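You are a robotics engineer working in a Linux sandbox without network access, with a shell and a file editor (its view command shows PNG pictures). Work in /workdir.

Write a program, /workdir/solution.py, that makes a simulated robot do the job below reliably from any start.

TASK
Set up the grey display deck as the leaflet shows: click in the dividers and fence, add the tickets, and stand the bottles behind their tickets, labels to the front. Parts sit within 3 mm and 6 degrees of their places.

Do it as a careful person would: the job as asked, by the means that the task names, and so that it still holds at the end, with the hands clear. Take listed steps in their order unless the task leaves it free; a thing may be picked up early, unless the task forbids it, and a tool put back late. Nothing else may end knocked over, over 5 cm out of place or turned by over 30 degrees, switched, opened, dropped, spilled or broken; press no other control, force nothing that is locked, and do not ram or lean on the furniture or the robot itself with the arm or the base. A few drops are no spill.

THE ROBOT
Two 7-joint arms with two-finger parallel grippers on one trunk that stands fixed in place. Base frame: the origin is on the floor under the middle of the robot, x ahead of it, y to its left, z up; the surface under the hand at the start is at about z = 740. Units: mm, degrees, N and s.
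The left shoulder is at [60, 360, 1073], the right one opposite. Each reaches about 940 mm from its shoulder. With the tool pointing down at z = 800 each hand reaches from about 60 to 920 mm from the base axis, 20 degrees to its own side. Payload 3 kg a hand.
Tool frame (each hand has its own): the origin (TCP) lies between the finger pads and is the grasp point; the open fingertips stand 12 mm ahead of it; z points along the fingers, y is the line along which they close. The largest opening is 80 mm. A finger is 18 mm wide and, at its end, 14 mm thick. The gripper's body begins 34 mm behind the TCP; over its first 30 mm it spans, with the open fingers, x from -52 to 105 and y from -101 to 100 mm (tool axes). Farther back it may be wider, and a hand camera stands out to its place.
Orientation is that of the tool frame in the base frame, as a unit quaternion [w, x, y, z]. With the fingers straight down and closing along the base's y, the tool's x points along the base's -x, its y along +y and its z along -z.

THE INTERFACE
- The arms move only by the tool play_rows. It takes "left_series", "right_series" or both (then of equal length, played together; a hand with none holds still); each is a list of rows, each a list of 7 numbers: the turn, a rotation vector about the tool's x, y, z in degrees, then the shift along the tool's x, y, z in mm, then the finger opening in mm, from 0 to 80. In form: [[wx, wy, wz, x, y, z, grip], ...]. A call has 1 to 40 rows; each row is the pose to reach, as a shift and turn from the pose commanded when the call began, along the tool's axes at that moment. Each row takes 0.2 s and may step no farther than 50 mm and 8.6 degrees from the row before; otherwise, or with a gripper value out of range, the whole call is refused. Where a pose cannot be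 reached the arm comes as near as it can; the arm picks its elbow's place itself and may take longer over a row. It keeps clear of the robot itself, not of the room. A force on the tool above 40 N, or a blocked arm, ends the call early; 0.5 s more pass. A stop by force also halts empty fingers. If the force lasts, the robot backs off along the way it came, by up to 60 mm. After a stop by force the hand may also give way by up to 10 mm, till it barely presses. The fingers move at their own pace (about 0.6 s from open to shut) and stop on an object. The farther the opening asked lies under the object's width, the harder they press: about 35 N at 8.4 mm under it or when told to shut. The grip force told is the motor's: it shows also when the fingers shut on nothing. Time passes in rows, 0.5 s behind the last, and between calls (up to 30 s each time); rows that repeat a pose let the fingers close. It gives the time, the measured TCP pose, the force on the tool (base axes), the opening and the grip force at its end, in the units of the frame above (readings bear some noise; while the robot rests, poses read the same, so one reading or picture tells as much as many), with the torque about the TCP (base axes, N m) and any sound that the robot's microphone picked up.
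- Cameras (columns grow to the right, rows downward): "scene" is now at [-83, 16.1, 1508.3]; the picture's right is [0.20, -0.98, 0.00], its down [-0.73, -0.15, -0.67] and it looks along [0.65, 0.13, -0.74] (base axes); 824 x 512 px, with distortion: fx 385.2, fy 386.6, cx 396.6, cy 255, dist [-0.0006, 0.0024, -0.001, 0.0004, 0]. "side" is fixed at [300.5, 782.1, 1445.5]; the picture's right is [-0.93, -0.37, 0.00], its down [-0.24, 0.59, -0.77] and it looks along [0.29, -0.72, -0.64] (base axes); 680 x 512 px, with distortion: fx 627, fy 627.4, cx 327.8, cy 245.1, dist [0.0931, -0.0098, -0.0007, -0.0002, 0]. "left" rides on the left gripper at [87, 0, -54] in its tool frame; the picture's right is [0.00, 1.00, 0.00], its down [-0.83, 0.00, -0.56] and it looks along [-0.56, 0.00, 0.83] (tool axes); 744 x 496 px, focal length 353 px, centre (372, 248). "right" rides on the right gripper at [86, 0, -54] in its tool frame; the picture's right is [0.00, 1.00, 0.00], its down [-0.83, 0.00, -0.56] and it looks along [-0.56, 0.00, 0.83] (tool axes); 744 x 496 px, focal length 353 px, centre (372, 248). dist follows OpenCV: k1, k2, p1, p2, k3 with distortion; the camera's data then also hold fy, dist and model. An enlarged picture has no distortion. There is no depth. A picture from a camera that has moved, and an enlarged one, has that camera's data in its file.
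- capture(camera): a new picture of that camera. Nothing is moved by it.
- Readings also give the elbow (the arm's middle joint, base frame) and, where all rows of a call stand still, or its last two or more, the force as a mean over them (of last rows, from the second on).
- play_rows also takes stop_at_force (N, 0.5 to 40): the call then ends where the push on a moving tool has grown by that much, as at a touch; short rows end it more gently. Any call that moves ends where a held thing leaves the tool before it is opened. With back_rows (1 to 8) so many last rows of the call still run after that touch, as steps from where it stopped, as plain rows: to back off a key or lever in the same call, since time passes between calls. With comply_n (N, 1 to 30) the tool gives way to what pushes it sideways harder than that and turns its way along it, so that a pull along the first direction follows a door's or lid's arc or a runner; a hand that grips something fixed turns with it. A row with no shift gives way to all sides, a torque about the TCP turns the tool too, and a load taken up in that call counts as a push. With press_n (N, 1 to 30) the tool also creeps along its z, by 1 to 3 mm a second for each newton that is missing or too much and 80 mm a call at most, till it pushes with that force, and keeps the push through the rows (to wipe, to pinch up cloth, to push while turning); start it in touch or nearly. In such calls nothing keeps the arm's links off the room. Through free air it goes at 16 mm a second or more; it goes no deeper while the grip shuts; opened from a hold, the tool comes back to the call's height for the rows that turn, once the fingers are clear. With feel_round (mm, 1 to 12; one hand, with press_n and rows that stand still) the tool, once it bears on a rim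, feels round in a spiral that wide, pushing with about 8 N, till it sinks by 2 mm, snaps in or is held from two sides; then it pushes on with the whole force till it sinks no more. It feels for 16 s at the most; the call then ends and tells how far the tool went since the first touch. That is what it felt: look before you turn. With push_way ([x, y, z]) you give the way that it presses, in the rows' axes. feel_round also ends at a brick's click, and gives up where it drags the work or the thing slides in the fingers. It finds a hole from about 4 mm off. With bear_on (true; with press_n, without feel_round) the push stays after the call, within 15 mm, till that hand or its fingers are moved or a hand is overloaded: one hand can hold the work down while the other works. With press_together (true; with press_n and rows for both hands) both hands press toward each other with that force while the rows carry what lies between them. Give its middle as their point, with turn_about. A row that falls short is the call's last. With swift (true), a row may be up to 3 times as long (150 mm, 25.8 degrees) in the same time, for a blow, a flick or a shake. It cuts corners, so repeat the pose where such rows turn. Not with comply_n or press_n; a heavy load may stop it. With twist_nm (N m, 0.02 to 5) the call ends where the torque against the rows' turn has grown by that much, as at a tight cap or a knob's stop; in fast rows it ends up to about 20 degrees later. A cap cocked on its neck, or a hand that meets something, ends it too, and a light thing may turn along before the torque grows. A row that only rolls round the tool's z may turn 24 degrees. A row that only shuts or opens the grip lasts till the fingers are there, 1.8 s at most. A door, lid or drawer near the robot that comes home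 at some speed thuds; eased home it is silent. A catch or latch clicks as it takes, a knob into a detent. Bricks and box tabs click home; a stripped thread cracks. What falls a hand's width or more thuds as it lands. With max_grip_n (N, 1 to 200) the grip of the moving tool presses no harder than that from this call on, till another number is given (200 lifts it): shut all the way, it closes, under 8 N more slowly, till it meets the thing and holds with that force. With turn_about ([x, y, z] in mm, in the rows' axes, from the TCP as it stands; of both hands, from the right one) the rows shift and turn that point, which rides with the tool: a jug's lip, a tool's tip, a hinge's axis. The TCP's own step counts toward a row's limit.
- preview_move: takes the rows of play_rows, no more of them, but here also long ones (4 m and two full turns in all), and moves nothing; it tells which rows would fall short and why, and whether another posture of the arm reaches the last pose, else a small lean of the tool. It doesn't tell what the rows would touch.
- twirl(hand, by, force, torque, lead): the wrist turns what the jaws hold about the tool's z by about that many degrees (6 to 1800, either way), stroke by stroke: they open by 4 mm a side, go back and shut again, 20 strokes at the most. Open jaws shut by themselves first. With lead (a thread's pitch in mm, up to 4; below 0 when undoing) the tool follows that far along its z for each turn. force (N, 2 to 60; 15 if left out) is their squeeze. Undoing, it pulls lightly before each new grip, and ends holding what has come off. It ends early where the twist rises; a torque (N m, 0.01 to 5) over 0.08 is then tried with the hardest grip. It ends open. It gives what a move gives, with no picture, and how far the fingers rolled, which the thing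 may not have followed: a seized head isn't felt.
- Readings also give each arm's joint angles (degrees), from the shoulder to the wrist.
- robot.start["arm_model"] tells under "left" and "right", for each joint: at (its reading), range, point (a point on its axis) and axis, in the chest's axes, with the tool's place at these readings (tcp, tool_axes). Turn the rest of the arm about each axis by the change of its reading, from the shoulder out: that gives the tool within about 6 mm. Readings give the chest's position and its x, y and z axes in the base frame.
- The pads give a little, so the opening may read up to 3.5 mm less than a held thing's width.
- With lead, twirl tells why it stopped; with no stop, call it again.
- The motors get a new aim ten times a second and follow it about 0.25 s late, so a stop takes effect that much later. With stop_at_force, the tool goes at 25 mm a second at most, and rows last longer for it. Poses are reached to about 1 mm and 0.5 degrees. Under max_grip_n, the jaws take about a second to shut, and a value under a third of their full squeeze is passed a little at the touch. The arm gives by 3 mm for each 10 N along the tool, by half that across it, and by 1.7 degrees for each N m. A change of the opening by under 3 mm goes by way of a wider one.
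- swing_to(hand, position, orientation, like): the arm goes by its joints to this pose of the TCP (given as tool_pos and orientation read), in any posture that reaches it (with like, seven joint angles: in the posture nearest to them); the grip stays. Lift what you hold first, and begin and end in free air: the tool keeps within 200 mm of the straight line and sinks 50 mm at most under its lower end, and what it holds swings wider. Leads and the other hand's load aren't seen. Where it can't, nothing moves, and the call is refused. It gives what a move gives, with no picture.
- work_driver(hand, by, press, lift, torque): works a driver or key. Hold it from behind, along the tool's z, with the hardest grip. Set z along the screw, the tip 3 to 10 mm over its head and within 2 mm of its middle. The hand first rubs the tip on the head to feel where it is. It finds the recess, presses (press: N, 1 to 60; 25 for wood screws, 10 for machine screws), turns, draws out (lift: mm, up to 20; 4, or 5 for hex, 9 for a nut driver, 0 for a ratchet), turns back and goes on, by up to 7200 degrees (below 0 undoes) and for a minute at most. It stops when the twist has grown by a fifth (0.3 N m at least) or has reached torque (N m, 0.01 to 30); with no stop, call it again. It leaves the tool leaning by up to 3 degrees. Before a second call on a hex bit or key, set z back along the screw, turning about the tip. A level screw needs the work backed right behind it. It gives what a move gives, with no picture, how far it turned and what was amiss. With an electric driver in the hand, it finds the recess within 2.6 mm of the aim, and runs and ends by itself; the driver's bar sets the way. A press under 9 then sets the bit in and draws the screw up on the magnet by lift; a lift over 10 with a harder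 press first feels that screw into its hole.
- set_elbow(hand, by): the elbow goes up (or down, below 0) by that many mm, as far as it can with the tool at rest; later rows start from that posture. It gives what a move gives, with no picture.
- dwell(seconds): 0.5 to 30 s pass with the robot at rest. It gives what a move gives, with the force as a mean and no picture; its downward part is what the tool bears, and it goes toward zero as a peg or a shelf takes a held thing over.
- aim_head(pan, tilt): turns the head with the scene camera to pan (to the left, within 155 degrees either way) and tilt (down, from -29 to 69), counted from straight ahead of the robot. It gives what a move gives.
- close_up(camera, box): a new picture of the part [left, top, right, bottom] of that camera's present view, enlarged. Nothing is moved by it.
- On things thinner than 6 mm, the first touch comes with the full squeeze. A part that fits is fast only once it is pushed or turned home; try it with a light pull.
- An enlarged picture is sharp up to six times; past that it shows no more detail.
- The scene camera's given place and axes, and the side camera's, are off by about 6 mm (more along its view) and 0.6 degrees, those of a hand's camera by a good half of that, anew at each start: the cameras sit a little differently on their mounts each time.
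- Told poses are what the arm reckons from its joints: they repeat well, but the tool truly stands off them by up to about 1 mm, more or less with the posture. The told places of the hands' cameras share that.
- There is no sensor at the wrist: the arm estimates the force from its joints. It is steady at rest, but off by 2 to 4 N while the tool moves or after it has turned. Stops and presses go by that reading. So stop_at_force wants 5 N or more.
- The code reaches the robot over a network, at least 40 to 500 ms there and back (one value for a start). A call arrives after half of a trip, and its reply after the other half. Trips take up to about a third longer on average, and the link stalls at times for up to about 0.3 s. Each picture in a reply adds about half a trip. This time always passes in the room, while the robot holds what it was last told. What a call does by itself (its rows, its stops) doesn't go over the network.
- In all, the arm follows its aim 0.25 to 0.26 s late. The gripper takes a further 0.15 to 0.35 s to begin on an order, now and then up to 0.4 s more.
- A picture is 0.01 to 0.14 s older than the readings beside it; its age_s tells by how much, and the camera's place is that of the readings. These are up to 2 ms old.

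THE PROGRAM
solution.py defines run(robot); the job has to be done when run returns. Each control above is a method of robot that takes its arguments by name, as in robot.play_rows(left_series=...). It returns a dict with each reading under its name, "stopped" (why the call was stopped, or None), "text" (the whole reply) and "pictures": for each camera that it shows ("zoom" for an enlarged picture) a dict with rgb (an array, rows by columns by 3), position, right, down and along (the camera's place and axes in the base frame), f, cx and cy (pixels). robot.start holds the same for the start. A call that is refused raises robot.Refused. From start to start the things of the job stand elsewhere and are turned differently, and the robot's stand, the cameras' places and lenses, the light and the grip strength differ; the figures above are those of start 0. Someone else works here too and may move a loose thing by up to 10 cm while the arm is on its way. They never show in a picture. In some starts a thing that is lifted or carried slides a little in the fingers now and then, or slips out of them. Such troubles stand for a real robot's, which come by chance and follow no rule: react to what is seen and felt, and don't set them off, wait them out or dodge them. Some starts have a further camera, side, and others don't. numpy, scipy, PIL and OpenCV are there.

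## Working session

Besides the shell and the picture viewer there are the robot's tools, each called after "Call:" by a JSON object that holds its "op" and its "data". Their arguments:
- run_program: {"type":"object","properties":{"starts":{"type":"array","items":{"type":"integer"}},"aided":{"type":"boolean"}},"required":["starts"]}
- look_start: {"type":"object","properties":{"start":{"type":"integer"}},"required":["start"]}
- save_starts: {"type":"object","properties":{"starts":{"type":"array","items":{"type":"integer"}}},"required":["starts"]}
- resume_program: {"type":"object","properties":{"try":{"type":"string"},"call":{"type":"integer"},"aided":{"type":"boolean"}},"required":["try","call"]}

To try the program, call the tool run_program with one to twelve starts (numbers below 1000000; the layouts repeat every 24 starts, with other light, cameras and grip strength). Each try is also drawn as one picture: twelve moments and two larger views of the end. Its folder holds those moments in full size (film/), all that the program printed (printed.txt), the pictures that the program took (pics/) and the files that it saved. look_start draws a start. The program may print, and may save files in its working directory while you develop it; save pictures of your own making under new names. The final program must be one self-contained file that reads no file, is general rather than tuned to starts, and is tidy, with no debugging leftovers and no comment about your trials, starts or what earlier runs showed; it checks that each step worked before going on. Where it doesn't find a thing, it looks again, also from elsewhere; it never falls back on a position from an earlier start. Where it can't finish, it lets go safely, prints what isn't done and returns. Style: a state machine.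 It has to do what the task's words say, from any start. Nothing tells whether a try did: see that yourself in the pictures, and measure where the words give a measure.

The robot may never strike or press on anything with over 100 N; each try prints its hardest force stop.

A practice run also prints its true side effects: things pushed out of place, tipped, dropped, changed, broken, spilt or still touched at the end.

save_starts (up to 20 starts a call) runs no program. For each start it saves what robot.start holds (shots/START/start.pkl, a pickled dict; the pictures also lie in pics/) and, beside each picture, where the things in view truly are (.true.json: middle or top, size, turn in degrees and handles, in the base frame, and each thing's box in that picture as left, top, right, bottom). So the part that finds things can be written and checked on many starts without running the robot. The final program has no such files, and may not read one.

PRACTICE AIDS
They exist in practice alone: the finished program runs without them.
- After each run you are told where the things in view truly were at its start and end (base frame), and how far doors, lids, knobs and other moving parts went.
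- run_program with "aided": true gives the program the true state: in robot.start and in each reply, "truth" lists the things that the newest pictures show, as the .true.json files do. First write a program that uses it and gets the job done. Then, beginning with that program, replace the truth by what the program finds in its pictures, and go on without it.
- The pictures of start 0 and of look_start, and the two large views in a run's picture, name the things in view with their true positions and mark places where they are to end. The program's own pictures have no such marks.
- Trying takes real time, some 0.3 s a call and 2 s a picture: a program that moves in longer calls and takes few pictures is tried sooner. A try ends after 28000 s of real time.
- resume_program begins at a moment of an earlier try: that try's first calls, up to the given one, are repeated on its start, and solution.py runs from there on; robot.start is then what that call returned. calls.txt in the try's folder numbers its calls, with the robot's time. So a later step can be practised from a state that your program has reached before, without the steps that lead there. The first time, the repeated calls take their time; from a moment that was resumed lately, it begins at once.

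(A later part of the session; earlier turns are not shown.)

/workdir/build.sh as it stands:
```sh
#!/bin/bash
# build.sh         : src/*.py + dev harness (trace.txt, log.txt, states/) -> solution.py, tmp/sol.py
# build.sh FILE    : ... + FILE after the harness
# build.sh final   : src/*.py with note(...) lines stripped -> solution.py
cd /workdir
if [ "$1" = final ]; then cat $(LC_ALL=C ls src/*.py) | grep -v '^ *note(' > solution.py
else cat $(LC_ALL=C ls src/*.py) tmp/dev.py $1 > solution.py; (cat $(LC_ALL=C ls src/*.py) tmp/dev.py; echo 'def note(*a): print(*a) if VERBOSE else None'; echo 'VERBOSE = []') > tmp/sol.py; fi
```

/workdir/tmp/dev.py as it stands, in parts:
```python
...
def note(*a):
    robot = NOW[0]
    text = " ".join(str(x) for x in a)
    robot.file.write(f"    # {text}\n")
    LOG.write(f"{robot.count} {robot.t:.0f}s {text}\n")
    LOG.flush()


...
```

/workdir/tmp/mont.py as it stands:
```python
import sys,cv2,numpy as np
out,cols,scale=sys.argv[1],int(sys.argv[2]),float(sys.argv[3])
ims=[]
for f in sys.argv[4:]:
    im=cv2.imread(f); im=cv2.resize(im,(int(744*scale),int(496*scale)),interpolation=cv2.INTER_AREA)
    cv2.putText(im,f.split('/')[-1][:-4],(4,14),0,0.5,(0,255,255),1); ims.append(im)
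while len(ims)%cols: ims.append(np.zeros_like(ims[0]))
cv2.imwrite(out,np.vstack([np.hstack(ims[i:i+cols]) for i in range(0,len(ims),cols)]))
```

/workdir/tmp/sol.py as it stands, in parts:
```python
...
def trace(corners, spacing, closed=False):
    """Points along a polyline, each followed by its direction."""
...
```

Call:
{"op": "run_program", "data": {"starts": [0,1,2,3]}}

```text
start 0: the program ran to its end; ended at 701 s after 429 calls; force stops 0; side effects: none; picture: runs/014_start0/film.png
truly, at the start (base frame, mm): pine price ticket middle [504.0, 95.0, 759.0], turned -77.0 degrees; small pine disinfectant bottle middle [597.0, 241.0, 762.0], turned -91.0 degrees; small pine disinfectant bottle middle [623.0, 402.0, 763.0], turned -92.0 degrees; whitener price ticket middle [520.0, -67.0, 759.0], turned 35.0 degrees; small fabric whitener bottle middle [626.0, 314.0, 762.0], turned -91.0 degrees; small fabric whitener bottle middle [438.0, -45.0, 762.0], turned -173.0 degrees; rose price ticket middle [564.0, 151.0, 759.0], turned -96.0 degrees; small rose floor cleaner bottle middle [795.0, 379.0, 763.0], turned -175.0 degrees; small rose floor cleaner bottle middle [755.0, 235.0, 811.0], turned 40.0 degrees; lane divider middle [719.0, -120.0, 769.0], turned -105.0 degrees; lane divider middle [705.0, -176.0, 769.0], turned -78.0 degrees; front fence middle [588.0, -245.0, 756.0], turned -9.0 degrees; offer peg middle [560.0, 558.0, 752.0], turned 90.0 degrees; thumb nut middle [680.0, 493.0, 747.0], turned 90.0 degrees; offer peg middle [620.0, 558.0, 752.0], turned 90.0 degrees
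truly, at the end (base frame, mm): pine price ticket middle [601.0, 121.0, 769.0], turned -90.0 degrees; small pine disinfectant bottle middle [673.0, 121.0, 829.0], turned -90.0 degrees; small pine disinfectant bottle middle [729.0, 121.0, 829.0], turned -90.0 degrees; whitener price ticket middle [601.0, 50.0, 769.0], turned -90.0 degrees; small fabric whitener bottle middle [674.0, 50.0, 829.0], turned -90.0 degrees; small fabric whitener bottle middle [726.0, 50.0, 829.0], turned -91.0 degrees; rose price ticket middle [601.0, -20.0, 769.0], turned -90.0 degrees; small rose floor cleaner bottle middle [672.0, -20.0, 829.0], turned -90.0 degrees; small rose floor cleaner bottle middle [729.0, -21.0, 829.0], turned -91.0 degrees; lane divider middle [704.0, 15.0, 779.0], turned -90.0 degrees; lane divider middle [704.0, 86.0, 779.0], turned -90.0 degrees; front fence middle [630.0, 50.0, 766.0], turned 90.0 degrees; offer peg middle [560.0, 558.0, 752.0], turned 90.0 degrees; drink mix name block middle [560.0, 645.0, 756.0], turned -85.0 degrees; offer peg middle [620.0, 558.0, 752.0], turned 90.0 degrees
The display is set up.

start 1: the program ran to its end; ended at 684 s after 415 calls; force stops 0; side effects: none; picture: runs/014_start1/film.png
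truly, at the start (base frame, mm): pine price ticket middle [540.0, -15.0, 759.0], turned 112.0 degrees; small pine disinfectant bottle middle [597.0, 176.0, 762.0], turned -84.0 degrees; small pine disinfectant bottle middle [627.0, 366.0, 763.0], turned -87.0 degrees; whitener price ticket middle [483.0, -55.0, 759.0], turned -76.0 degrees; small fabric whitener bottle middle [580.0, 267.0, 762.0], turned -91.0 degrees; small fabric whitener bottle middle [470.0, -180.0, 762.0], turned -178.0 degrees; rose price ticket middle [547.0, 72.0, 759.0], turned -86.0 degrees; small rose floor cleaner bottle middle [787.0, 315.0, 763.0], turned -168.0 degrees; small rose floor cleaner bottle middle [748.0, 186.0, 811.0], turned 40.0 degrees; lane divider middle [734.0, -181.0, 769.0], turned -95.0 degrees; lane divider middle [594.0, -195.0, 769.0], turned -61.0 degrees; front fence middle [721.0, -306.0, 756.0], turned -1.0 degrees
truly, at the end (base frame, mm): pine price ticket middle [601.0, 71.0, 769.0], turned -90.0 degrees; small pine disinfectant bottle middle [728.0, 71.0, 829.0], turned -90.0 degrees; small pine disinfectant bottle middle [671.0, 72.0, 829.0], turned -89.0 degrees; whitener price ticket middle [601.0, 0.0, 769.0], turned -90.0 degrees; small fabric whitener bottle middle [730.0, 0.0, 829.0], turned -90.0 degrees; small fabric whitener bottle middle [672.0, 0.0, 829.0], turned -89.0 degrees; rose price ticket middle [601.0, -70.0, 769.0], turned -90.0 degrees; small rose floor cleaner bottle middle [672.0, -70.0, 829.0], turned -89.0 degrees; small rose floor cleaner bottle middle [729.0, -70.0, 829.0], turned -90.0 degrees; lane divider middle [704.0, 36.0, 779.0], turned -90.0 degrees; lane divider middle [705.0, -35.0, 783.0], turned -90.0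 degrees; front fence middle [630.0, 0.0, 766.0], turned 90.0 degrees; offer peg middle [560.0, 508.0, 752.0], turned 90.0 degrees; drink mix name block middle [560.0, 595.0, 756.0], turned -85.0 degrees; offer peg middle [620.0, 508.0, 752.0], turned 90.0 degrees; pine name block middle [632.0, 595.0, 756.0], turned -88.0 degrees
The display is set up.

start 2: the program ran to its end; ended at 512 s after 329 calls; force stops 0; side effects: none; picture: runs/014_start2/film.png
truly, at the start (base frame, mm): pine price ticket middle [577.0, 127.0, 759.0], turned -168.0 degrees; small pine disinfectant bottle middle [665.0, 260.0, 762.0], turned -92.0 degrees; small pine disinfectant bottle middle [682.0, 465.0, 763.0], turned -85.0 degrees; whitener price ticket middle [648.0, -86.0, 759.0], turned -130.0 degrees; small fabric whitener bottle middle [681.0, 376.0, 762.0], turned -89.0 degrees; small fabric whitener bottle middle [571.0, -118.0, 762.0], turned -177.0 degrees; rose price ticket middle [598.0, 180.0, 759.0], turned -91.0 degrees; small rose floor cleaner bottle middle [889.0, 434.0, 763.0], turned 149.0 degrees; small rose floor cleaner bottle middle [795.0, 291.0, 811.0], turned 45.0 degrees; lane divider middle [742.0, -66.0, 769.0], turned -110.0 degrees; lane divider middle [769.0, -120.0, 769.0], turned -87.0 degrees; front fence middle [753.0, -216.0, 756.0], turned -27.0 degrees; thumb nut middle [730.0, 543.0, 747.0], turned 90.0 degrees; offer peg middle [610.0, 608.0, 752.0], turned 90.0 degrees; offer peg middle [670.0, 608.0, 752.0], turned 90.0 degrees; thumb nut middle [760.0, 605.0, 747.0], turned 90.0 degrees
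truly, at the end (base frame, mm): pine price ticket middle [577.0, 127.0, 759.0], turned -168.0 degrees; small pine disinfectant bottle middle [665.0, 260.0, 762.0], turned -92.0 degrees; small pine disinfectant bottle middle [682.0, 465.0, 763.0], turned -85.0 degrees; whitener price ticket middle [648.0, -86.0, 759.0], turned -130.0 degrees; small fabric whitener bottle middle [681.0, 376.0, 762.0], turned -89.0 degrees; small fabric whitener bottle middle [571.0, -118.0, 762.0], turned -177.0 degrees; rose price ticket middle [598.0, 180.0, 759.0], turned -91.0 degrees; small rose floor cleaner bottle middle [889.0, 434.0, 763.0], turned 149.0 degrees; small rose floor cleaner bottle middle [795.0, 291.0, 811.0], turned 45.0 degrees; lane divider middle [754.0, 136.0, 779.0], turned -90.0 degrees; lane divider middle [754.0, 65.0, 779.0], turned -90.0 degrees; front fence middle [680.0, 100.0, 766.0], turned 90.0 degrees; offer peg middle [610.0, 608.0, 752.0], turned 90.0 degrees
Not done: the fence, the pine ticket, the whitener ticket, the rose ticket, the back pine bottle, the back whitener bottle, the back rose bottle, the front pine bottle, the front whitener bottle, the front rose bottle

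start 3: the program ran to its end; ended at 688 s after 310 calls; force stops 0; side effects: none; picture: runs/014_start3/film.png
truly, at the start (base frame, mm): pine price ticket middle [559.0, 139.0, 759.0], turned -152.0 degrees; small pine disinfectant bottle middle [627.0, 322.0, 762.0], turned -92.0 degrees; small pine disinfectant bottle middle [608.0, 525.0, 763.0], turned -83.0 degrees; whitener price ticket middle [582.0, 55.0, 759.0], turned -80.0 degrees; small fabric whitener bottle middle [648.0, 416.0, 762.0], turned -86.0 degrees; small fabric whitener bottle middle [601.0, -64.0, 762.0], turned -179.0 degrees; rose price ticket middle [598.0, 207.0, 759.0], turned -93.0 degrees; small rose floor cleaner bottle middle [874.0, 481.0, 763.0], turned -173.0 degrees; small rose floor cleaner bottle middle [779.0, 392.0, 811.0], turned 165.0 degrees; lane divider middle [718.0, -14.0, 769.0], turned -95.0 degrees; lane divider middle [726.0, -66.0, 769.0], turned -101.0 degrees; front fence middle [843.0, -148.0, 756.0], turned 24.0 degrees
truly, at the end (base frame, mm): pine price ticket middle [559.0, 139.0, 759.0], turned -152.0 degrees; small pine disinfectant bottle middle [627.0, 322.0, 762.0], turned -92.0 degrees; small pine disinfectant bottle middle [608.0, 525.0, 763.0], turned -83.0 degrees; whitener price ticket middle [582.0, 55.0, 759.0], turned -80.0 degrees; small fabric whitener bottle middle [648.0, 416.0, 762.0], turned -86.0 degrees; small fabric whitener bottle middle [601.0, -64.0, 762.0], turned -179.0 degrees; rose price ticket middle [598.0, 207.0, 759.0], turned -93.0 degrees; small rose floor cleaner bottle middle [874.0, 481.0, 763.0], turned -173.0 degrees; small rose floor cleaner bottle middle [779.0, 392.0, 811.0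], turned 165.0 degrees; lane divider middle [744.0, 91.0, 762.0], turned 93.0 degrees; lane divider middle [726.0, -66.0, 769.0], turned -101.0 degrees; front fence middle [843.0, -148.0, 756.0], turned 24.0 degrees; offer peg middle [610.0, 658.0, 752.0], turned 90.0 degrees
Not done: the left divider, the right divider, the fence, the pine ticket, the whitener ticket, the rose ticket, the back pine bottle, the back whitener bottle, the back rose bottle, the front pine bottle, the front whitener bottle, the front rose bottle
```

```bash
cd /workdir; ls runs | tail -4; for r in runs/014_*; do echo "=== $r"; grep -v -E "guess|  deck|  label|sight 0.[6-9]|sight 1|  hold 0.[6-9]|lowered False| gap | aim|set False" $r/log.txt | cut -c1-170; done
```

```text
014_start0
014_start1
014_start2
014_start3
=== runs/014_start0
39 69s floor 757.7 [-2.4  2.6  7.7]
40 70s deck [588.1  50.1 757.7   0.    0.    0.1] [ 0.1 -0.8  0. ]
42 77s anchor [1. 1. 1.]
43 77s == the right divider right cost 0.6 grasp [ 0.  0. 50.] tilt 0 to [704.7  14.9 749.7] -180
62 130s   lowered True 4.5 [-1.2 -1.7  0.2] False
63 132s   pressed -0.5 [-8.2 -9.5 20. ] True
66 135s   inspect 0.96 0.97 [ 0.2  0.2  1.1  0.  -0.1  0. ] 
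66 135s == the left divider right cost 1.1 grasp [ 0.  0. 50.] tilt 0 to [704.6  85.6 749.7] -180
81 154s   hold 1.00 [-5.3  0.2 -2.8 -0.3  4.9 -0. ] [1.0, 1.0]
86 161s   pressed 1.3 [-14.4 -10.1  17.8] True
89 164s   inspect 0.92 0.94 [ 0.3 -0.   1.2  0.  -0.3 -0. ] 
89 164s == the fence right cost 1.5 grasp [ 0.  0. 29.] tilt 0 to [630.1  50.2 749.7] -90
107 190s   pressed 0.0 [-4.8 -5.  20.2] True
110 193s   inspect 0.94 0.97 [-0.   0.2 -1.1 -0.  -0.6 -0. ] 
110 193s == the rose ticket right cost 3.4 grasp [ 0.  0. 35.] tilt 0 to [601.2 -20.6 749.7] -90
127 214s   pressed -0.3 [-6.6 -4.2 20.6] False
130 217s   inspect 0.96 0.99 [-0.4  0.4  0.5  0.   0.9  0. ] 
130 217s == the pine ticket right cost 1.8 grasp [ 0.  0. 30.] tilt 0 to [601.1 120.9 749.7] -90
148 237s   pressed -0.3 [-5.5 -8.2 19.1] False
151 241s   inspect 0.95 0.99 [-0.2 -0.1  0.3  0.   1.2 -0. ] 
151 241s == the whitener ticket left cost 1.9 grasp [ 0.  0. 30.] tilt 0 to [601.1  50.1 749.7] -90
174 274s   pressed -0.2 [-5.1  2.9 19.9] False
177 278s   inspect 0.96 0.86 [-0.2  0.1  0.2 -0.  -1.7 -0. ] 
177 278s == the back rose bottle left cost 2.3 grasp [  0.   0. 137.] tilt 0 to [729.2 -20.5 757.7] -180
202 317s   inspect 0.97 0.74 [-0.3 -0.4  0.   0.   0.   0. ] 0.0
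202 317s == the back whitener bottle right cost 4.1 grasp [ 2.7 -1.3 68. ] tilt 90 to [ 463.3 -125.   739.7] 0
219 350s == the back whitener bottle left cost 0.4 grasp [  0.   0. 137.] tilt 0 to [729.1  50.3 757.7] -180
246 386s   inspect 0.90 0.74 [2.  0.4 0.  0.  0.  0. ] -2.0
246 386s == the back pine bottle left cost 4.8 grasp [ 2.9  0.7 68.5] tilt 80 to [447.8 415.  739.7] 24
264 420s == the back pine bottle left cost 1.7 grasp [  0.   0. 137.] tilt 0 to [729.1 121.  757.7] -180
287 452s   inspect 0.95 0.66 [-0.7 -0.2  0.   0.   0.   0. ] -1.0
287 452s == the front rose bottle left cost 5.3 grasp [ 2.8  1.  68. ] tilt 90 to [448.1 100.  739.7] -96
302 482s == the front rose bottle right cost 0.2 grasp [  0.   0. 137.] tilt 0 to [672.2 -20.5 757.7] -180
328 515s   inspect 0.88 0.76 [-1.  0.  0.  0.  0.  0.] 0.0
328 515s == the front whitener bottle left cost 5.4 grasp [ 2.5 -1.3 69. ] tilt 70 to [448.1 115.  739.7] 48
347 554s == the front whitener bottle right cost 0.6 grasp [  0.   0. 137.] tilt 0 to [672.1  50.2 757.7] -180
351 564s  sight 0.31 [ 6.5 -6.7 -0.   0.   0.   0. ]
351 564s approach: the whitener bottle is not where it was
364 592s   still pine bottle 0.64 [ 2.2 -0.2  1.2 -0.3 -2.4 -0. ]
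364 592s == the front whitener bottle right cost 0.6 grasp [  0.   0. 137.] tilt 0 to [672.1  50.2 757.7] -180
388 633s   inspect 0.91 0.85 [-2.4  0.2  0.   0.   0.   0. ] 0.0
388 633s == the front pine bottle left cost 3.0 grasp [ 2.6 -1.3 68.5] tilt 80 to [582.9 310.1 739.7] 72
406 667s == the front pine bottle left cost 0.4 grasp [  0.   0. 137.] tilt 0 to [672.1 121.  757.7] -180
428 697s   inspect 0.86 0.70 [-1.1 -0.4  0.   0.   0.   0. ] 1.0
429 701s END real 788 s cpu 152 s
=== runs/014_start1
39 70s floor 758.1 [-3.1 -2.9  4.8]
40 72s deck [588.    0.5 758.1   0.    0.    0.1] [-0.   0.2  0. ]
43 79s anchor [0.9 1.  1. ]
44 79s == the right divider right cost 0.4 grasp [ 0.  0. 50.] tilt 0 to [704.6 -34.7 750.1] -180
63 134s   pressed 0.8 [-2.6 -3.1 18.5] False
66 138s   inspect 0.93 0.95 [ 0.4 -0.2  2.2  0.   1.3  0. ] 
66 138s == the left divider right cost 0.6 grasp [ 0.  0. 50.] tilt 0 to [704.5  36.1 750.1] -180
86 164s   pressed -2.6 [-3.2 -3.  18.6] True
89 167s   inspect 0.97 0.98 [ 0.4 -0.   1.4 -0.  -0.4 -0. ] 
89 167s == the fence right cost 1.3 grasp [ 0.  0. 29.] tilt 0 to [630.    0.6 750.1] 90
109 196s   pressed 0.4 [-8.5 -7.1 19.4] True
112 198s   inspect 0.98 0.99 [ 0.1  0.1 -0.1  0.  -0.3 -0. ] 
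112 198s == the rose ticket right cost 1.8 grasp [ 0.  0. 30.] tilt 0 to [601.1 -70.2 750.1] -90
131 221s   pressed -0.6 [-6.7 -3.1 19.5] False
134 224s   inspect 0.97 0.96 [-0.4  0.3 -0.2  0.   0.2  0. ] 
134 224s == the pine ticket right cost 3.3 grasp [ 0.  0. 30.] tilt 0 to [600.9  71.3 750.1] -90
153 253s   pressed 0.0 [-7.2 -6.9 20.2] False
156 256s   inspect 0.98 0.96 [-0.3  0.4  0.1 -0.   0.9  0. ] 
156 256s == the whitener ticket left cost 1.7 grasp [ 0.  0. 30.] tilt 0 to [601.    0.5 750.1] -90
178 287s   pressed -2.9 [-3.1  1.1 18.5] False
181 290s   inspect 0.95 1.00 [ 0.1  0.4 -1.5  0.   0.2  0. ] 
181 290s == the back pine bottle left cost 3.8 grasp [ 2.6 -1.3 68.5] tilt 80 to [447.9  50.3 740.1] 72
198 325s == the back pine bottle left cost 0.6 grasp [  0.   0. 137.] tilt 0 to [728.9  71.5 758.1] -180
204 332s  sight 0.54 [ 0.   0.1 -0.2  0.   0.   3. ]
222 354s   inspect 0.96 0.57 [0.3 0.5 0.  0.  0.  0. ] -1.0
222 354s == the back whitener bottle left cost 3.8 grasp [ 2.6 -1.3 68.5] tilt 80 to [477.7 215.4 740.1] 48
239 391s == the back whitener bottle right cost 0.8 grasp [  0.   0. 137.] tilt 0 to [729.    0.7 758.1] -180
266 434s   inspect 0.93 0.77 [-2.   1.2  0.   0.   0.   0. ] -1.0
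266 434s == the back rose bottle left cost 4.1 grasp [  0.   0. 137.] tilt 8 to [729.1 -70.  758.1] -180
290 477s   inspect 0.89 0.72 [0.3 0.8 0.  0.  0.  0. ] -2.0
290 477s == the front pine bottle left cost 2.9 grasp [ 2.9  0.6 68.5] tilt 80 to [552.6 260.5 740.1] 24
292 489s  sight 0.52 [-1.2  5.7  1.3  2.5  0.5  0. ]
305 512s == the front pine bottle left cost 0.4 grasp [  0.   0. 137.] tilt 0 to [671.9  71.4 758.1] -180
311 522s  sight 0.49 [ 0.1 -0.  -0.   0.   0.   3. ]
328 545s   inspect 0.81 0.61 [0.4 0.1 0.  0.  0.  0. ] -1.0
328 545s == the front whitener bottle right cost 3.6 grasp [ 2.7 -1.4 68. ] tilt 90 to [ 463.2 -159.6  740.1] 0
347 579s == the front whitener bottle left cost 0.3 grasp [  0.   0. 137.] tilt 0 to [672.    0.6 758.1] -180
373 615s   inspect 0.92 0.72 [-1.2  0.7  0.   0.   0.   0. ] 1.0
373 615s == the front rose bottle left cost 5.4 grasp [ 2.9  0.9 68. ] tilt 90 to [612.6 260.6 740.1] 48
388 643s == the front rose bottle left cost 0.6 grasp [  0.   0. 137.] tilt 0 to [672.1 -70.1 758.1] -180
413 678s   inspect 0.87 0.66 [-1.3  0.3  0.   0.   0.   0. ] 0.0
415 684s END real 779 s cpu 148 s
=== runs/014_start2
39 70s floor 758.5 [-4.1 -0.7  4.6]
40 71s deck [639.   99.9 758.5   0.    0.   -0. ] [-0.8  0.3  0. ]
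43 78s anchor [0.7 0.8 1. ]
44 78s read_leaflet: the leaflet's plan cannot be read
80 142s floor 758.4 [-3.8  1.6  6.4]
81 144s deck [639.5 100.3 758.4   0.    0.    0.1] [-1.8 -1.   0. ]
84 151s anchor [1. 1. 1.]
85 151s read_leaflet: the leaflet's plan cannot be read
122 215s floor 758.5 [-3.6  0.5  6.3]
123 216s deck [640.3 100.1 758.5   0.    0.    0.1] [-3.4 -0.2 -0. ]
125 223s anchor [0.9 1.  1. ]
126 223s == the left divider left cost 1.7 grasp [ 0.  0. 50.] tilt 10 to [756.7 135.7 750.5] -180
146 279s   lowered True 4.9 [-0.3 -1.2  2.1] False
147 282s   pressed -0.7 [-8.9  1.7 20.7] True
150 285s   inspect 0.94 0.99 [ 0.5 -0.1  1.3 -0.  -0.2 -0. ] 
150 285s == the right divider right cost 2.3 grasp [ 0.  0. 50.] tilt 10 to [756.8  64.9 750.5] -180
171 314s   lowered True 11.0 [0.5 0.5 0.4] False
172 325s   felt 3.2 -0.0001], [0.0001, 0.0001, 1.0]]
head pan, tilt: [-20.0, 47.9]
heard: snap
stopped in row 4 (right hand): it sank and bears again, or is held from two sides; the commanded pose is now the measured one
173 327s   pressed 3.1 [-8.1 -4.5 20.5] False
173 327s insert: the divider did not go into its slot
183 337s   lowered True 10.6 [-2.6 -0.1  1. ] False
184 339s   felt 2.7 0.0, 1.0, 0.0], [0.0, 0.0, 1.0]]
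head pan, tilt: [-20.0, 47.9]
heard: snap
stopped in row 4 (right hand): it sank and bears again, or is held from two sides; the commanded pose is now the measured one
185 342s   pressed 2.7 [-9.1 -5.  18. ] False
185 342s insert: the divider did not go into its slot
199 356s   pressed 2.1 [-17.5 -10.8  19.9] True
199 356s insert: the divider did not go into its slot
212 370s   pressed 1.5 [-12.9  -7.7  19.6] False
215 374s   inspect 0.91 0.82 [ 0.3  0.2  2.9  0.   1.2 -0. ] 
215 374s == the fence right cost 2.0 grasp [ 0.  0. 29.] tilt 0 to [682.3 100.2 750.5] -90
232 397s   lowered True 10.3 [ 0.1 -0.3  0.9] False
233 400s   felt 2.1 0.0, 1.0, 0.0], [0.0, 0.0, 1.0]]
head pan, tilt: [-20.0, 47.9]
heard: snap
stopped in row 4 (right hand): it sank and bears again, or is held from two sides; the commanded pose is now the measured one
234 402s   pressed 2.1 [-10.3  -7.9  20.3] False
234 402s insert: the fence did not go into its slot
245 413s   lowered True 2.1 [-2.3 -1.3  0.8] True
246 415s   pressed 2.1 [-14.  -10.3  20.4] False
246 415s insert: the fence did not go into its slot
258 426s   lowered True 9.3 [-3.3  0.8  1.4] False
259 429s   felt 2.3  1.0, 0.0], [-0.0001, 0.0, 1.0]]
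head pan, tilt: [-20.0, 47.9]
heard: snap
stopped in row 4 (right hand): it sank and bears again, or is held from two sides; the commanded pose is now the measured one
260 431s   pressed 2.4 [-9.9 -6.3 20.5] False
260 431s insert: the fence did not go into its slot
273 443s   lowered True 2.3 [-1.6  1.4  0.4] True
274 446s   pressed 2.2 [-14.3  -6.4  19.7] False
274 446s insert: the fence did not go into its slot
287 458s   lowered True 2.4 [-6.1 -0.3  1.5] True
288 460s   pressed 2.4 [-19.3  -9.7  20.4] False
288 460s insert: the fence did not go into its slot
300 472s   lowered True 3.1 [-3.7 -2.1  1.4] True
301 474s   pressed 3.1 [-16.5 -11.1  20.6] False
301 474s insert: the fence did not go into its slot
312 484s   lowered True 10.1 [-0.6 -1.6  0.7] False
313 487s   felt 3.0 .0001], [-0.0001, -0.0001, 1.0]]
head pan, tilt: [-20.0, 47.9]
heard: snap
stopped in row 4 (right hand): it sank and bears again, or is held from two sides; the commanded pose is now the measured one
314 490s   pressed 3.0 [-11.1  -7.6  18.9] False
314 490s insert: the fence did not go into its slot
323 498s   lowered True 2.9 [-4.8 -2.3  2.1] True
324 501s   pressed 2.9 [-18.6 -12.1  22.5] False
324 501s insert: the fence did not go into its slot
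329 512s END real 602 s cpu 125 s
=== runs/014_start3
39 73s floor 757.9 [-0.8  0.6  7.6]
40 75s deck [637.1 150.  757.9   0.    0.    0.2] [-0.4  0.5 -0. ]
42 81s anchor [1.  0.9 1. ]
43 81s == the left divider left cost 0.7 grasp [ 0.  0. 50.] tilt 0 to [753.5 185.7 749.9] -180
52 129s carry: the left arm was stopped: stopped in row 13 (left hand): the held thing left the tool; the commanded pose is now the measured one
63 151s   still whitener bottle 0.86 [ 1.9 -0.5  1.  -0.4 -1.8  0. ]
63 151s   still whitener ticket 0.86 [ 0.2 -0.1  0.1  0.   0.  -0.3]
63 151s   still rose ticket 0.83 [ 0.  -0.2  0.1  0.   0.  -0.3]
73 172s   still whitener bottle 0.93 [ 0.4  0.2 -0.3  0.3 -0.4 -0. ]
73 172s   still whitener ticket 0.80 [-0.2  0.3  0.   0.   0.   0.3]
73 172s   still rose ticket 0.81 [-0.6  0.5 -0.2  0.   0.  -0.1]
73 172s   still pine ticket 0.77 [ 1.4 -0.5  0.1  0.   0.  -0.3]
82 192s   still whitener bottle 0.82 [ 2.1  0.5  1.1  0.1 -1.8  0. ]
82 192s   still pine bottle 0.64 [ 1.8 -0.4  0.9 -0.5 -1.3 -0. ]
82 192s   still pine bottle 0.69 [ 0.2 -0.4  1.2 -0.4 -0.5  0. ]
82 192s   still rose bottle 0.66 [-1.1 -1.   0.   0.   0.   2. ]
91 213s   still whitener bottle 0.85 [-1.   0.4 -0.8  0.   0.9  0. ]
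91 213s   still fence 0.86 [-0.   0.5  1.4  0.   0.   0.1]
91 213s   still whitener ticket 0.79 [ 0.2 -0.3  0.   0.   0.   0.5]
91 213s   still divider 0.74 [-0.4  0.   0.7  0.   0.   0. ]
91 213s look_again: the divider is nowhere to be seen
100 234s   still whitener bottle 0.86 [ 1.  -0.7  1.3 -0.5 -0.6  0. ]
100 234s   still whitener ticket 0.87 [-0.  -0.  -0.1  0.   0.  -0.8]
100 234s   still rose ticket 0.83 [ 0.7 -0.5  0.2  0.   0.  -0.1]
110 253s   still whitener bottle 0.86 [-0.6  0.1 -0.   0.6 -0.6 -0. ]
110 253s   still whitener ticket 0.80 [-0.3  0.4 -0.2  0.   0.   0.2]
110 253s   still rose ticket 0.82 [-0.5  0.5 -0.2  0.   0.   0.1]
110 253s   still pine ticket 0.79 [-1.5  0.1  0.1  0.   0.  -0.3]
119 273s   still whitener bottle 0.78 [ 0.8 -0.3 -0.  -0.2 -0.6  0. ]
119 273s   still pine bottle 0.64 [-0.2  1.1  0.1  0.3 -0.   0. ]
119 273s   still pine bottle 0.72 [-0.2  0.6  0.   0.6 -0.2 -0. ]
119 273s   still rose bottle 0.62 [ 0.  -0.1 -0.2  0.   0.  -4.3]
128 293s   still whitener bottle 0.85 [-0.4  0.7 -1.3 -0.1  1.2 -0. ]
128 293s   still fence 0.85 [-1.3  0.5  0.7  0.   0.   0. ]
128 293s   still whitener ticket 0.78 [ 0.3 -0.8  0.5  0.   0.   0.3]
128 293s   still divider 0.80 [ 0.8  0.   0.1  0.   0.  -0.1]
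128 293s look_again: the divider is nowhere to be seen
137 313s   still whitener bottle 0.85 [ 0.9 -1.   1.4 -0.4 -0.9  0. ]
137 313s   still whitener ticket 0.85 [ 0.1  0.5 -0.3  0.   0.  -0.4]
137 313s   still rose ticket 0.84 [ 0.5 -0.4  0.2  0.   0.   0. ]
146 332s   still whitener bottle 0.85 [-0.7  0.2 -0.3  0.2  0.2  0. ]
146 332s   still whitener ticket 0.81 [-0.3  0.4 -0.5  0.   0.   0. ]
146 332s   still rose ticket 0.87 [-0.8  0.5 -0.5  0.   0.  -0.2]
146 332s   still pine ticket 0.78 [ 0.3 -0.2  0.   0.   0.   0.1]
155 352s   still whitener bottle 0.81 [-0.2  0.1 -0.   0.1  0.1 -0. ]
155 352s   still pine bottle 0.60 [ 0.1 -0.6 -0.2 -0.1  0.1 -0. ]
155 352s   still pine bottle 0.60 [ 0.6  2.1 -0.1  0.3  0.2  0. ]
155 352s   still rose bottle 0.69 [-0.3  0.1  0.2  0.   0.  -5.2]
164 370s   still whitener bottle 0.84 [-0.1  0.7 -0.9  0.2  0.7 -0. ]
164 370s   still fence 0.85 [-0.2 -0.4 -0.4  0.   0.  -0.1]
164 370s   still whitener ticket 0.89 [-0.1 -1.   0.7  0.   0.   0.8]
164 370s   still divider 0.89 [0.1 0.3 0.9 0.  0.  0.1]
164 370s look_again: the divider is nowhere to be seen
173 390s   still whitener bottle 0.92 [ 0.  -0.5  1.1 -0.2 -0.4 -0. ]
173 390s   still whitener ticket 0.87 [ 0.4  0.6 -0.4  0.   0.  -1.2]
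173 390s   still rose ticket 0.80 [ 0.8 -0.5  0.3  0.   0.  -0. ]
183 408s   still whitener bottle 0.92 [ 0.5 -0.  -0.2  0.3 -0.6  0. ]
183 408s   still whitener ticket 0.81 [-0.4  0.4  0.1  0.   0.   0.5]
183 408s   still rose ticket 0.86 [-0.6  0.5 -0.2  0.   0.  -0.1]
183 408s   still pine ticket 0.81 [-0.3  0.2 -0.1  0.   0.   0. ]
192 427s   still whitener bottle 0.85 [-0.4  0.1  0.1 -0.1  0.   0. ]
192 427s   still pine bottle 0.61 [-0.1  0.   0.2 -0.2 -0.2 -0. ]
192 427s   still pine bottle 0.61 [ 0.   0.1  0.3  0.6 -0.4 -0. ]
192 427s   still rose bottle 0.70 [-0.1 -0.1  0.1  0.   0.   1.2]
201 448s   still whitener bottle 0.84 [-0.7  0.5 -1.2 -0.1  0.9  0. ]
201 448s   still fence 0.78 [ 1.3 -0.  -0.1  0.   0.   0.1]
201 448s   still whitener ticket 0.84 [ 0.2 -0.6  0.1  0.   0.  -0.2]
201 448s   still divider 0.83 [-0.8 -0.2 -0.5  0.   0.   0. ]
201 448s look_again: the divider is nowhere to be seen
210 468s   still whitener bottle 0.88 [ 0.9 -0.7  1.6 -0.3 -0.7  0. ]
210 468s   still whitener ticket 0.87 [-0.   0.1 -0.1  0.   0.   0. ]
210 468s   still rose ticket 0.85 [ 0.5 -0.6  0.3  0.   0.  -0. ]
220 488s   still whitener bottle 0.86 [-0.4 -0.1 -0.2  0.3 -0.5 -0. ]
220 488s   still whitener ticket 0.82 [-0.1  0.2  0.   0.   0.   0.1]
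220 488s   still rose ticket 0.79 [-0.5  0.6 -0.5  0.   0.   0.2]
220 488s   still pine ticket 0.79 [ 0.2 -0.1  0.1  0.   0.  -0.2]
229 508s   still whitener bottle 0.79 [-0.2 -0.2  0.1 -0.2  0.2 -0. ]
229 508s   still pine bottle 0.63 [ 0.6  1.2  0.2  0.5 -0.3  0. ]
229 508s   still pine bottle 0.68 [ 0.1 -1.   0.  -0.7 -0.   0. ]
229 508s   still rose bottle 0.66 [ 0.3 -0.1  0.   0.   0.  -4.4]
238 528s   still whitener bottle 0.87 [-0.1  0.7 -1.2 -0.   1.1 -0. ]
238 528s   still fence 0.86 [-0.6  0.1  0.3  0.   0.   0. ]
238 528s   still whitener ticket 0.76 [ 0.3 -0.8  0.3  0.   0.   0.3]
238 528s   still divider 0.74 [ 0.4 -0.2 -0.4  0.   0.  -0.1]
238 528s look_again: the divider is nowhere to be seen
247 547s   still whitener bottle 0.91 [ 0.5 -0.5  1.2 -0.2 -0.7  0. ]
247 547s   still whitener ticket 0.83 [-0.1  0.5 -0.3  0.   0.  -0.5]
247 547s   still rose ticket 0.81 [ 0.4 -0.6  0.5  0.   0.   0.2]
256 567s   still whitener bottle 0.86 [-0.3 -0.1 -0.3  0.1  0.1  0. ]
256 567s   still whitener ticket 0.82 [-0.2  0.5 -0.4  0.   0.   0.3]
256 567s   still rose ticket 0.86 [-0.5  0.4 -0.3  0.   0.  -0.3]
256 567s   still pine ticket 0.76 [ 0.1 -0.2 -0.2  0.   0.   0.2]
265 586s   still whitener bottle 0.81 [ 0.8 -0.  -0.4  0.2 -0.2  0. ]
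265 586s   still pine bottle 0.61 [ 0.6 -1.1 -0.4 -0.3 -0.2 -0. ]
265 586s   still pine bottle 0.59 [ 0.3  1.3 -0.5  0.2  0.2  0. ]
265 586s   still rose bottle 0.69 [-0.1  0.2 -0.1  0.   0.  -2.2]
274 606s   still whitener bottle 0.89 [-0.4  0.7 -0.7  0.2  0.8  0. ]
274 606s   still fence 0.85 [-0.6 -0.3 -0.5  0.   0.  -0.1]
274 606s   still whitener ticket 0.84 [ 0.1 -0.8  0.8  0.   0.  -0.1]
274 606s   still divider 0.91 [0.3 0.4 0.4 0.  0.  0. ]
274 606s look_again: the divider is nowhere to be seen
283 626s   still whitener bottle 0.90 [ 0.1 -0.2  0.9 -0.2 -0.3  0. ]
283 626s   still whitener ticket 0.85 [ 0.2  0.4 -0.4  0.   0.  -0.6]
283 626s   still rose ticket 0.85 [ 0.7 -0.4  0.3  0.   0.   0. ]
292 646s   still whitener bottle 0.91 [ 0.4 -0.3 -0.3  0.1 -0.6 -0. ]
292 646s   still whitener ticket 0.79 [-0.3  0.3 -0.   0.   0.   0.6]
292 646s   still rose ticket 0.86 [-0.4  0.3 -0.1  0.   0.   0. ]
292 646s   still pine ticket 0.80 [-0.4  0.1 -0.1  0.   0.   0.1]
301 667s   still whitener bottle 0.85 [-0.4  0.1  0.2 -0.   0.1 -0. ]
301 667s   still pine bottle 0.62 [ 0.9 -0.4 -0.2 -0.2 -0.4  0. ]
301 667s   still pine bottle 0.64 [-0.3 -0.1  0.4  0.5 -0.1 -0. ]
301 667s   still rose bottle 0.71 [-0.1  0.1  0.1  0.   0.   0.6]
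310 687s   still whitener bottle 0.84 [ 0.3  0.1 -1.  -0.1  0.6 -0. ]
310 687s   still fence 0.84 [1.4 0.1 0.1 0.  0.  0.1]
310 687s   still whitener ticket 0.83 [ 0.2 -0.6  0.4  0.   0.   0.4]
310 687s   still divider 0.72 [-0.4 -0.5 -0.6  0.   0.  -0.1]
310 687s look_again: the divider is nowhere to be seen
310 687s END real 701 s cpu 186 s
```

```bash
cd /workdir
grep -n -A3 -B12 "left the tool" runs/014_start3/trace.txt | cut -c1-260 | head -30; ls runs/014_start3/pics | head -70 | tr '\n' ' '
```

```text
59-    # == the left divider left cost 0.7 grasp [ 0.  0. 50.] tilt 0 to [753.5 185.7 749.9] -180
60-44 118s cpu71.5 play_rows l n21 p[719.5 -13.9 888.1] z[   0    0 -100] q[ 22  51  11  70 -10  61  30] f[0 0 0] gap 18.1  | 
61-45 119s cpu0.0 play_rows l n1 p[717.8 -13.9 889.4] z[   0    0 -100] q[ 22  50  11  70 -10  61  30] f[1 0 0] gap 18.1  | 
62-46 119s cpu0.0 capture left
63-    #  sight 0.98 [-0.  -0.1  0.1  0.   0.  -0.2]
64-47 121s cpu0.1 play_rows l n4 p[717.7 -14.1 813.6] z[   0    0 -100] q[ 23  57  10  69 -11  55  30] f[1 0 1] gap 18.1  | 
65-48 121s cpu0.0 capture left
66-    #  sight 0.99 [ 0.2  0.1  0.1  0.   0.  -0.1]
67-49 123s cpu0.1 play_rows l n6 p[717.3 -13.8 788.2] z[   0   -1 -100] q[ 23  60  10  69 -11  52  30] f[ 0 -2  0] gap 18.1 stop_at_force=9 | 
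68-50 124s cpu0.0 play_rows l n1 p[717.4 -13.8 788.4] z[   0   -1 -100] q[ 23  60  10  69 -11  52  30] f[ 0 -2  1] gap 3.6  | 
69-    #  gap 3.6 [0.1 0.5 0.9]
70-51 126s cpu0.0 play_rows l n4 p[717.  -14.7 818.7] z[   0   -1 -100] q[ 23  56  10  70 -10  54  30] f[-1 -1  0] gap 3.6  | 
71:52 129s cpu0.4 play_rows l n15 p[745.7 168.9 878.9] z[   0    0 -100] q[ 8 42 10 87 -8 52 20] f[-1 -2  1] gap 0.0  | stopped in row 13 (left hand): the held thing left the tool; the commanded pose is now the measured one
72:    # carry: the left arm was stopped: stopped in row 13 (left hand): the held thing left the tool; the commanded pose is now the measured one
73-53 130s cpu0.0 play_rows l n1 p[745.7 168.9 878.7] z[   0    0 -100] q[ 8 42 10 87 -8 52 19] f[-1 -2  0] gap 18.1  | 
74-54 132s cpu0.0 play_rows l n4 p[745.4 168.6 918.8] z[   0    0 -100] q[ 7 38 10 86 -8 56 19] f[ 0 -1  1] gap 18.1  | 
75-55 136s cpu0.4 play_rows l n18 p[ 756.1  206.3 1013.2] z[   1    0 -100] q[ -8  35  28  81 -17  68 -84] f[-2  2  4] gap 18.1  | 
000_left.json 000_left.png 000_right.json 000_right.png 000_scene.json 000_scene.png 000_side.json 000_side.png 004_scene.json 004_scene.png 005_zoom.json 005_zoom.png 006_zoom.json 006_zoom.png 010_right.json 010_right.png 012_right.json 012_right.png 015_right.json 015_right.png 018_right.json 018_right.png 022_right.json 022_right.png 025_right.json 025_right.png 030_left.json 030_left.png 032_left.json 032_left.png 035_left.json 035_left.png 037_left.json 037_left.png 040_left.json 040_left.png 043_left.json 043_left.png 054_zoom.json 054_zoom.png 055_zoom.json 055_zoom.png 059_left.json 059_left.png 061_left.json 061_left.png 071_left.json 071_left.png 073_left.json 073_left.png 076_left.json 076_left.png 079_zoom.json 079_zoom.png 083_left.json 083_left.png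 085_left.json 085_left.png 088_left.json 088_left.png 091_zoom.json 091_zoom.png 095_left.json 095_left.png 097_left.json 097_left.png 100_left.json 100_left.png 102_zoom.json 102_zoom.png 
```

View /workdir/runs/014_start3/film.png

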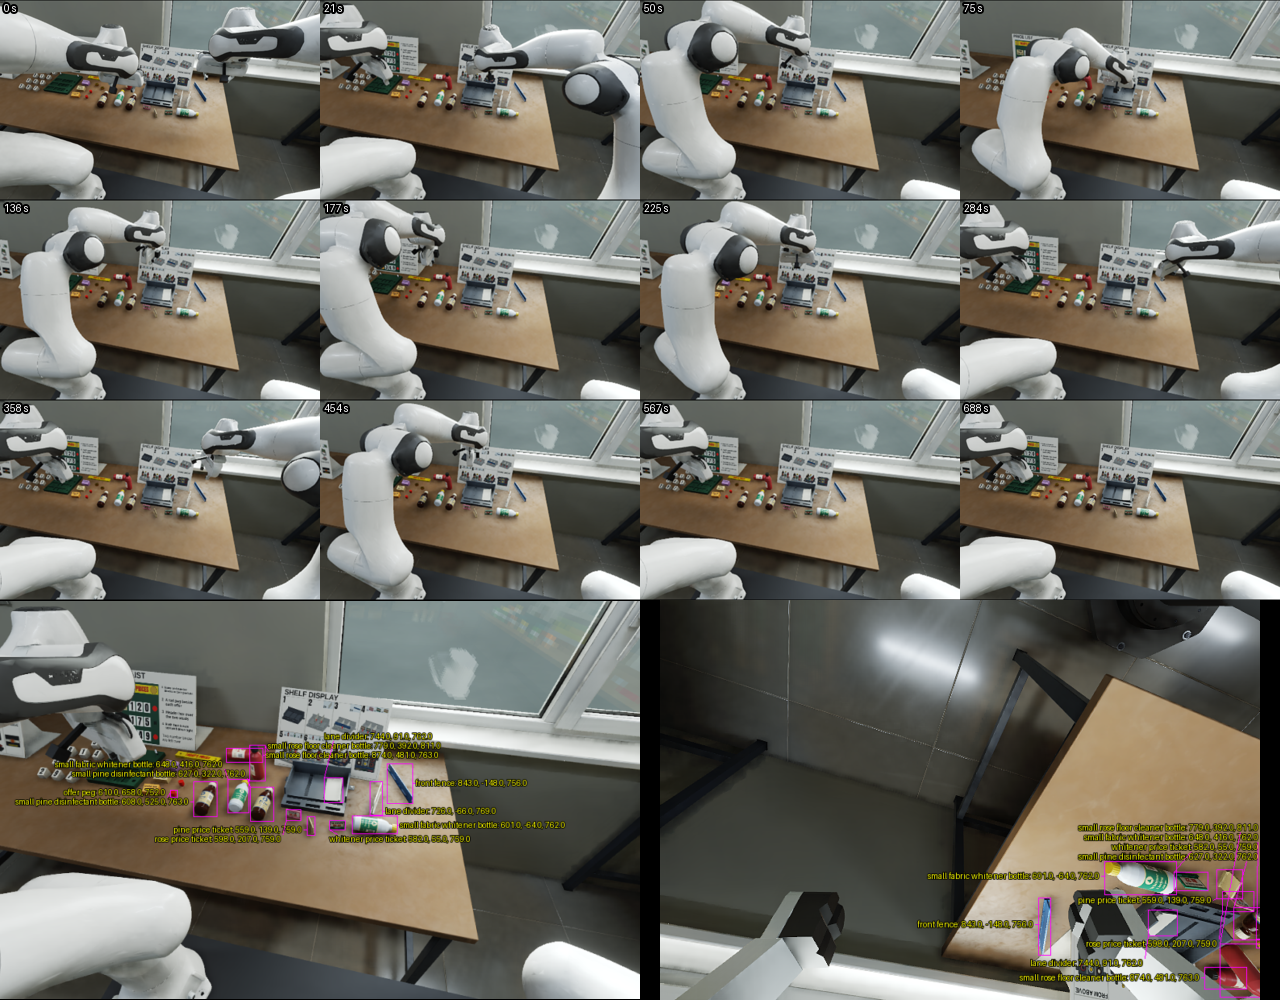

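```bash
cd /workdir; ls runs/014_start2/pics | grep png | head -60 | tr '\n' ' '; python tmp/mont.py tmp/m1.png 2 1.0 runs/014_start3/pics/071_left.png runs/014_start3/pics/079_zoom.png; python tmp/mont.py tmp/m2.png 2 0.9 $(ls runs/014_start2/pics/*zoom.png | sed -n '3p;4p;8p;12p'); grep -c . runs/014_start2/trace.txt
```

```text
000_left.png 000_right.png 000_scene.png 000_side.png 004_scene.png 005_zoom.png 006_zoom.png 010_right.png 012_right.png 015_right.png 017_right.png 021_right.png 025_right.png 030_left.png 032_left.png 035_left.png 037_left.png 040_left.png 043_left.png 054_zoom.png 055_zoom.png 057_scene.png 058_zoom.png 059_zoom.png 063_right.png 065_right.png 068_right.png 070_right.png 074_right.png 076_right.png 080_left.png 083_left.png 085_left.png 088_left.png 091_left.png 095_left.png 104_zoom.png 105_zoom.png 107_scene.png 108_zoom.png 109_zoom.png 112_right.png 116_right.png 118_right.png 120_right.png 124_right.png 126_right.png 131_left.png 133_left.png 135_left.png 138_left.png 141_left.png 143_left.png 150_zoom.png 151_zoom.png 156_left.png 158_left.png 163_left.png 164_zoom.png 169_left.png 489
```

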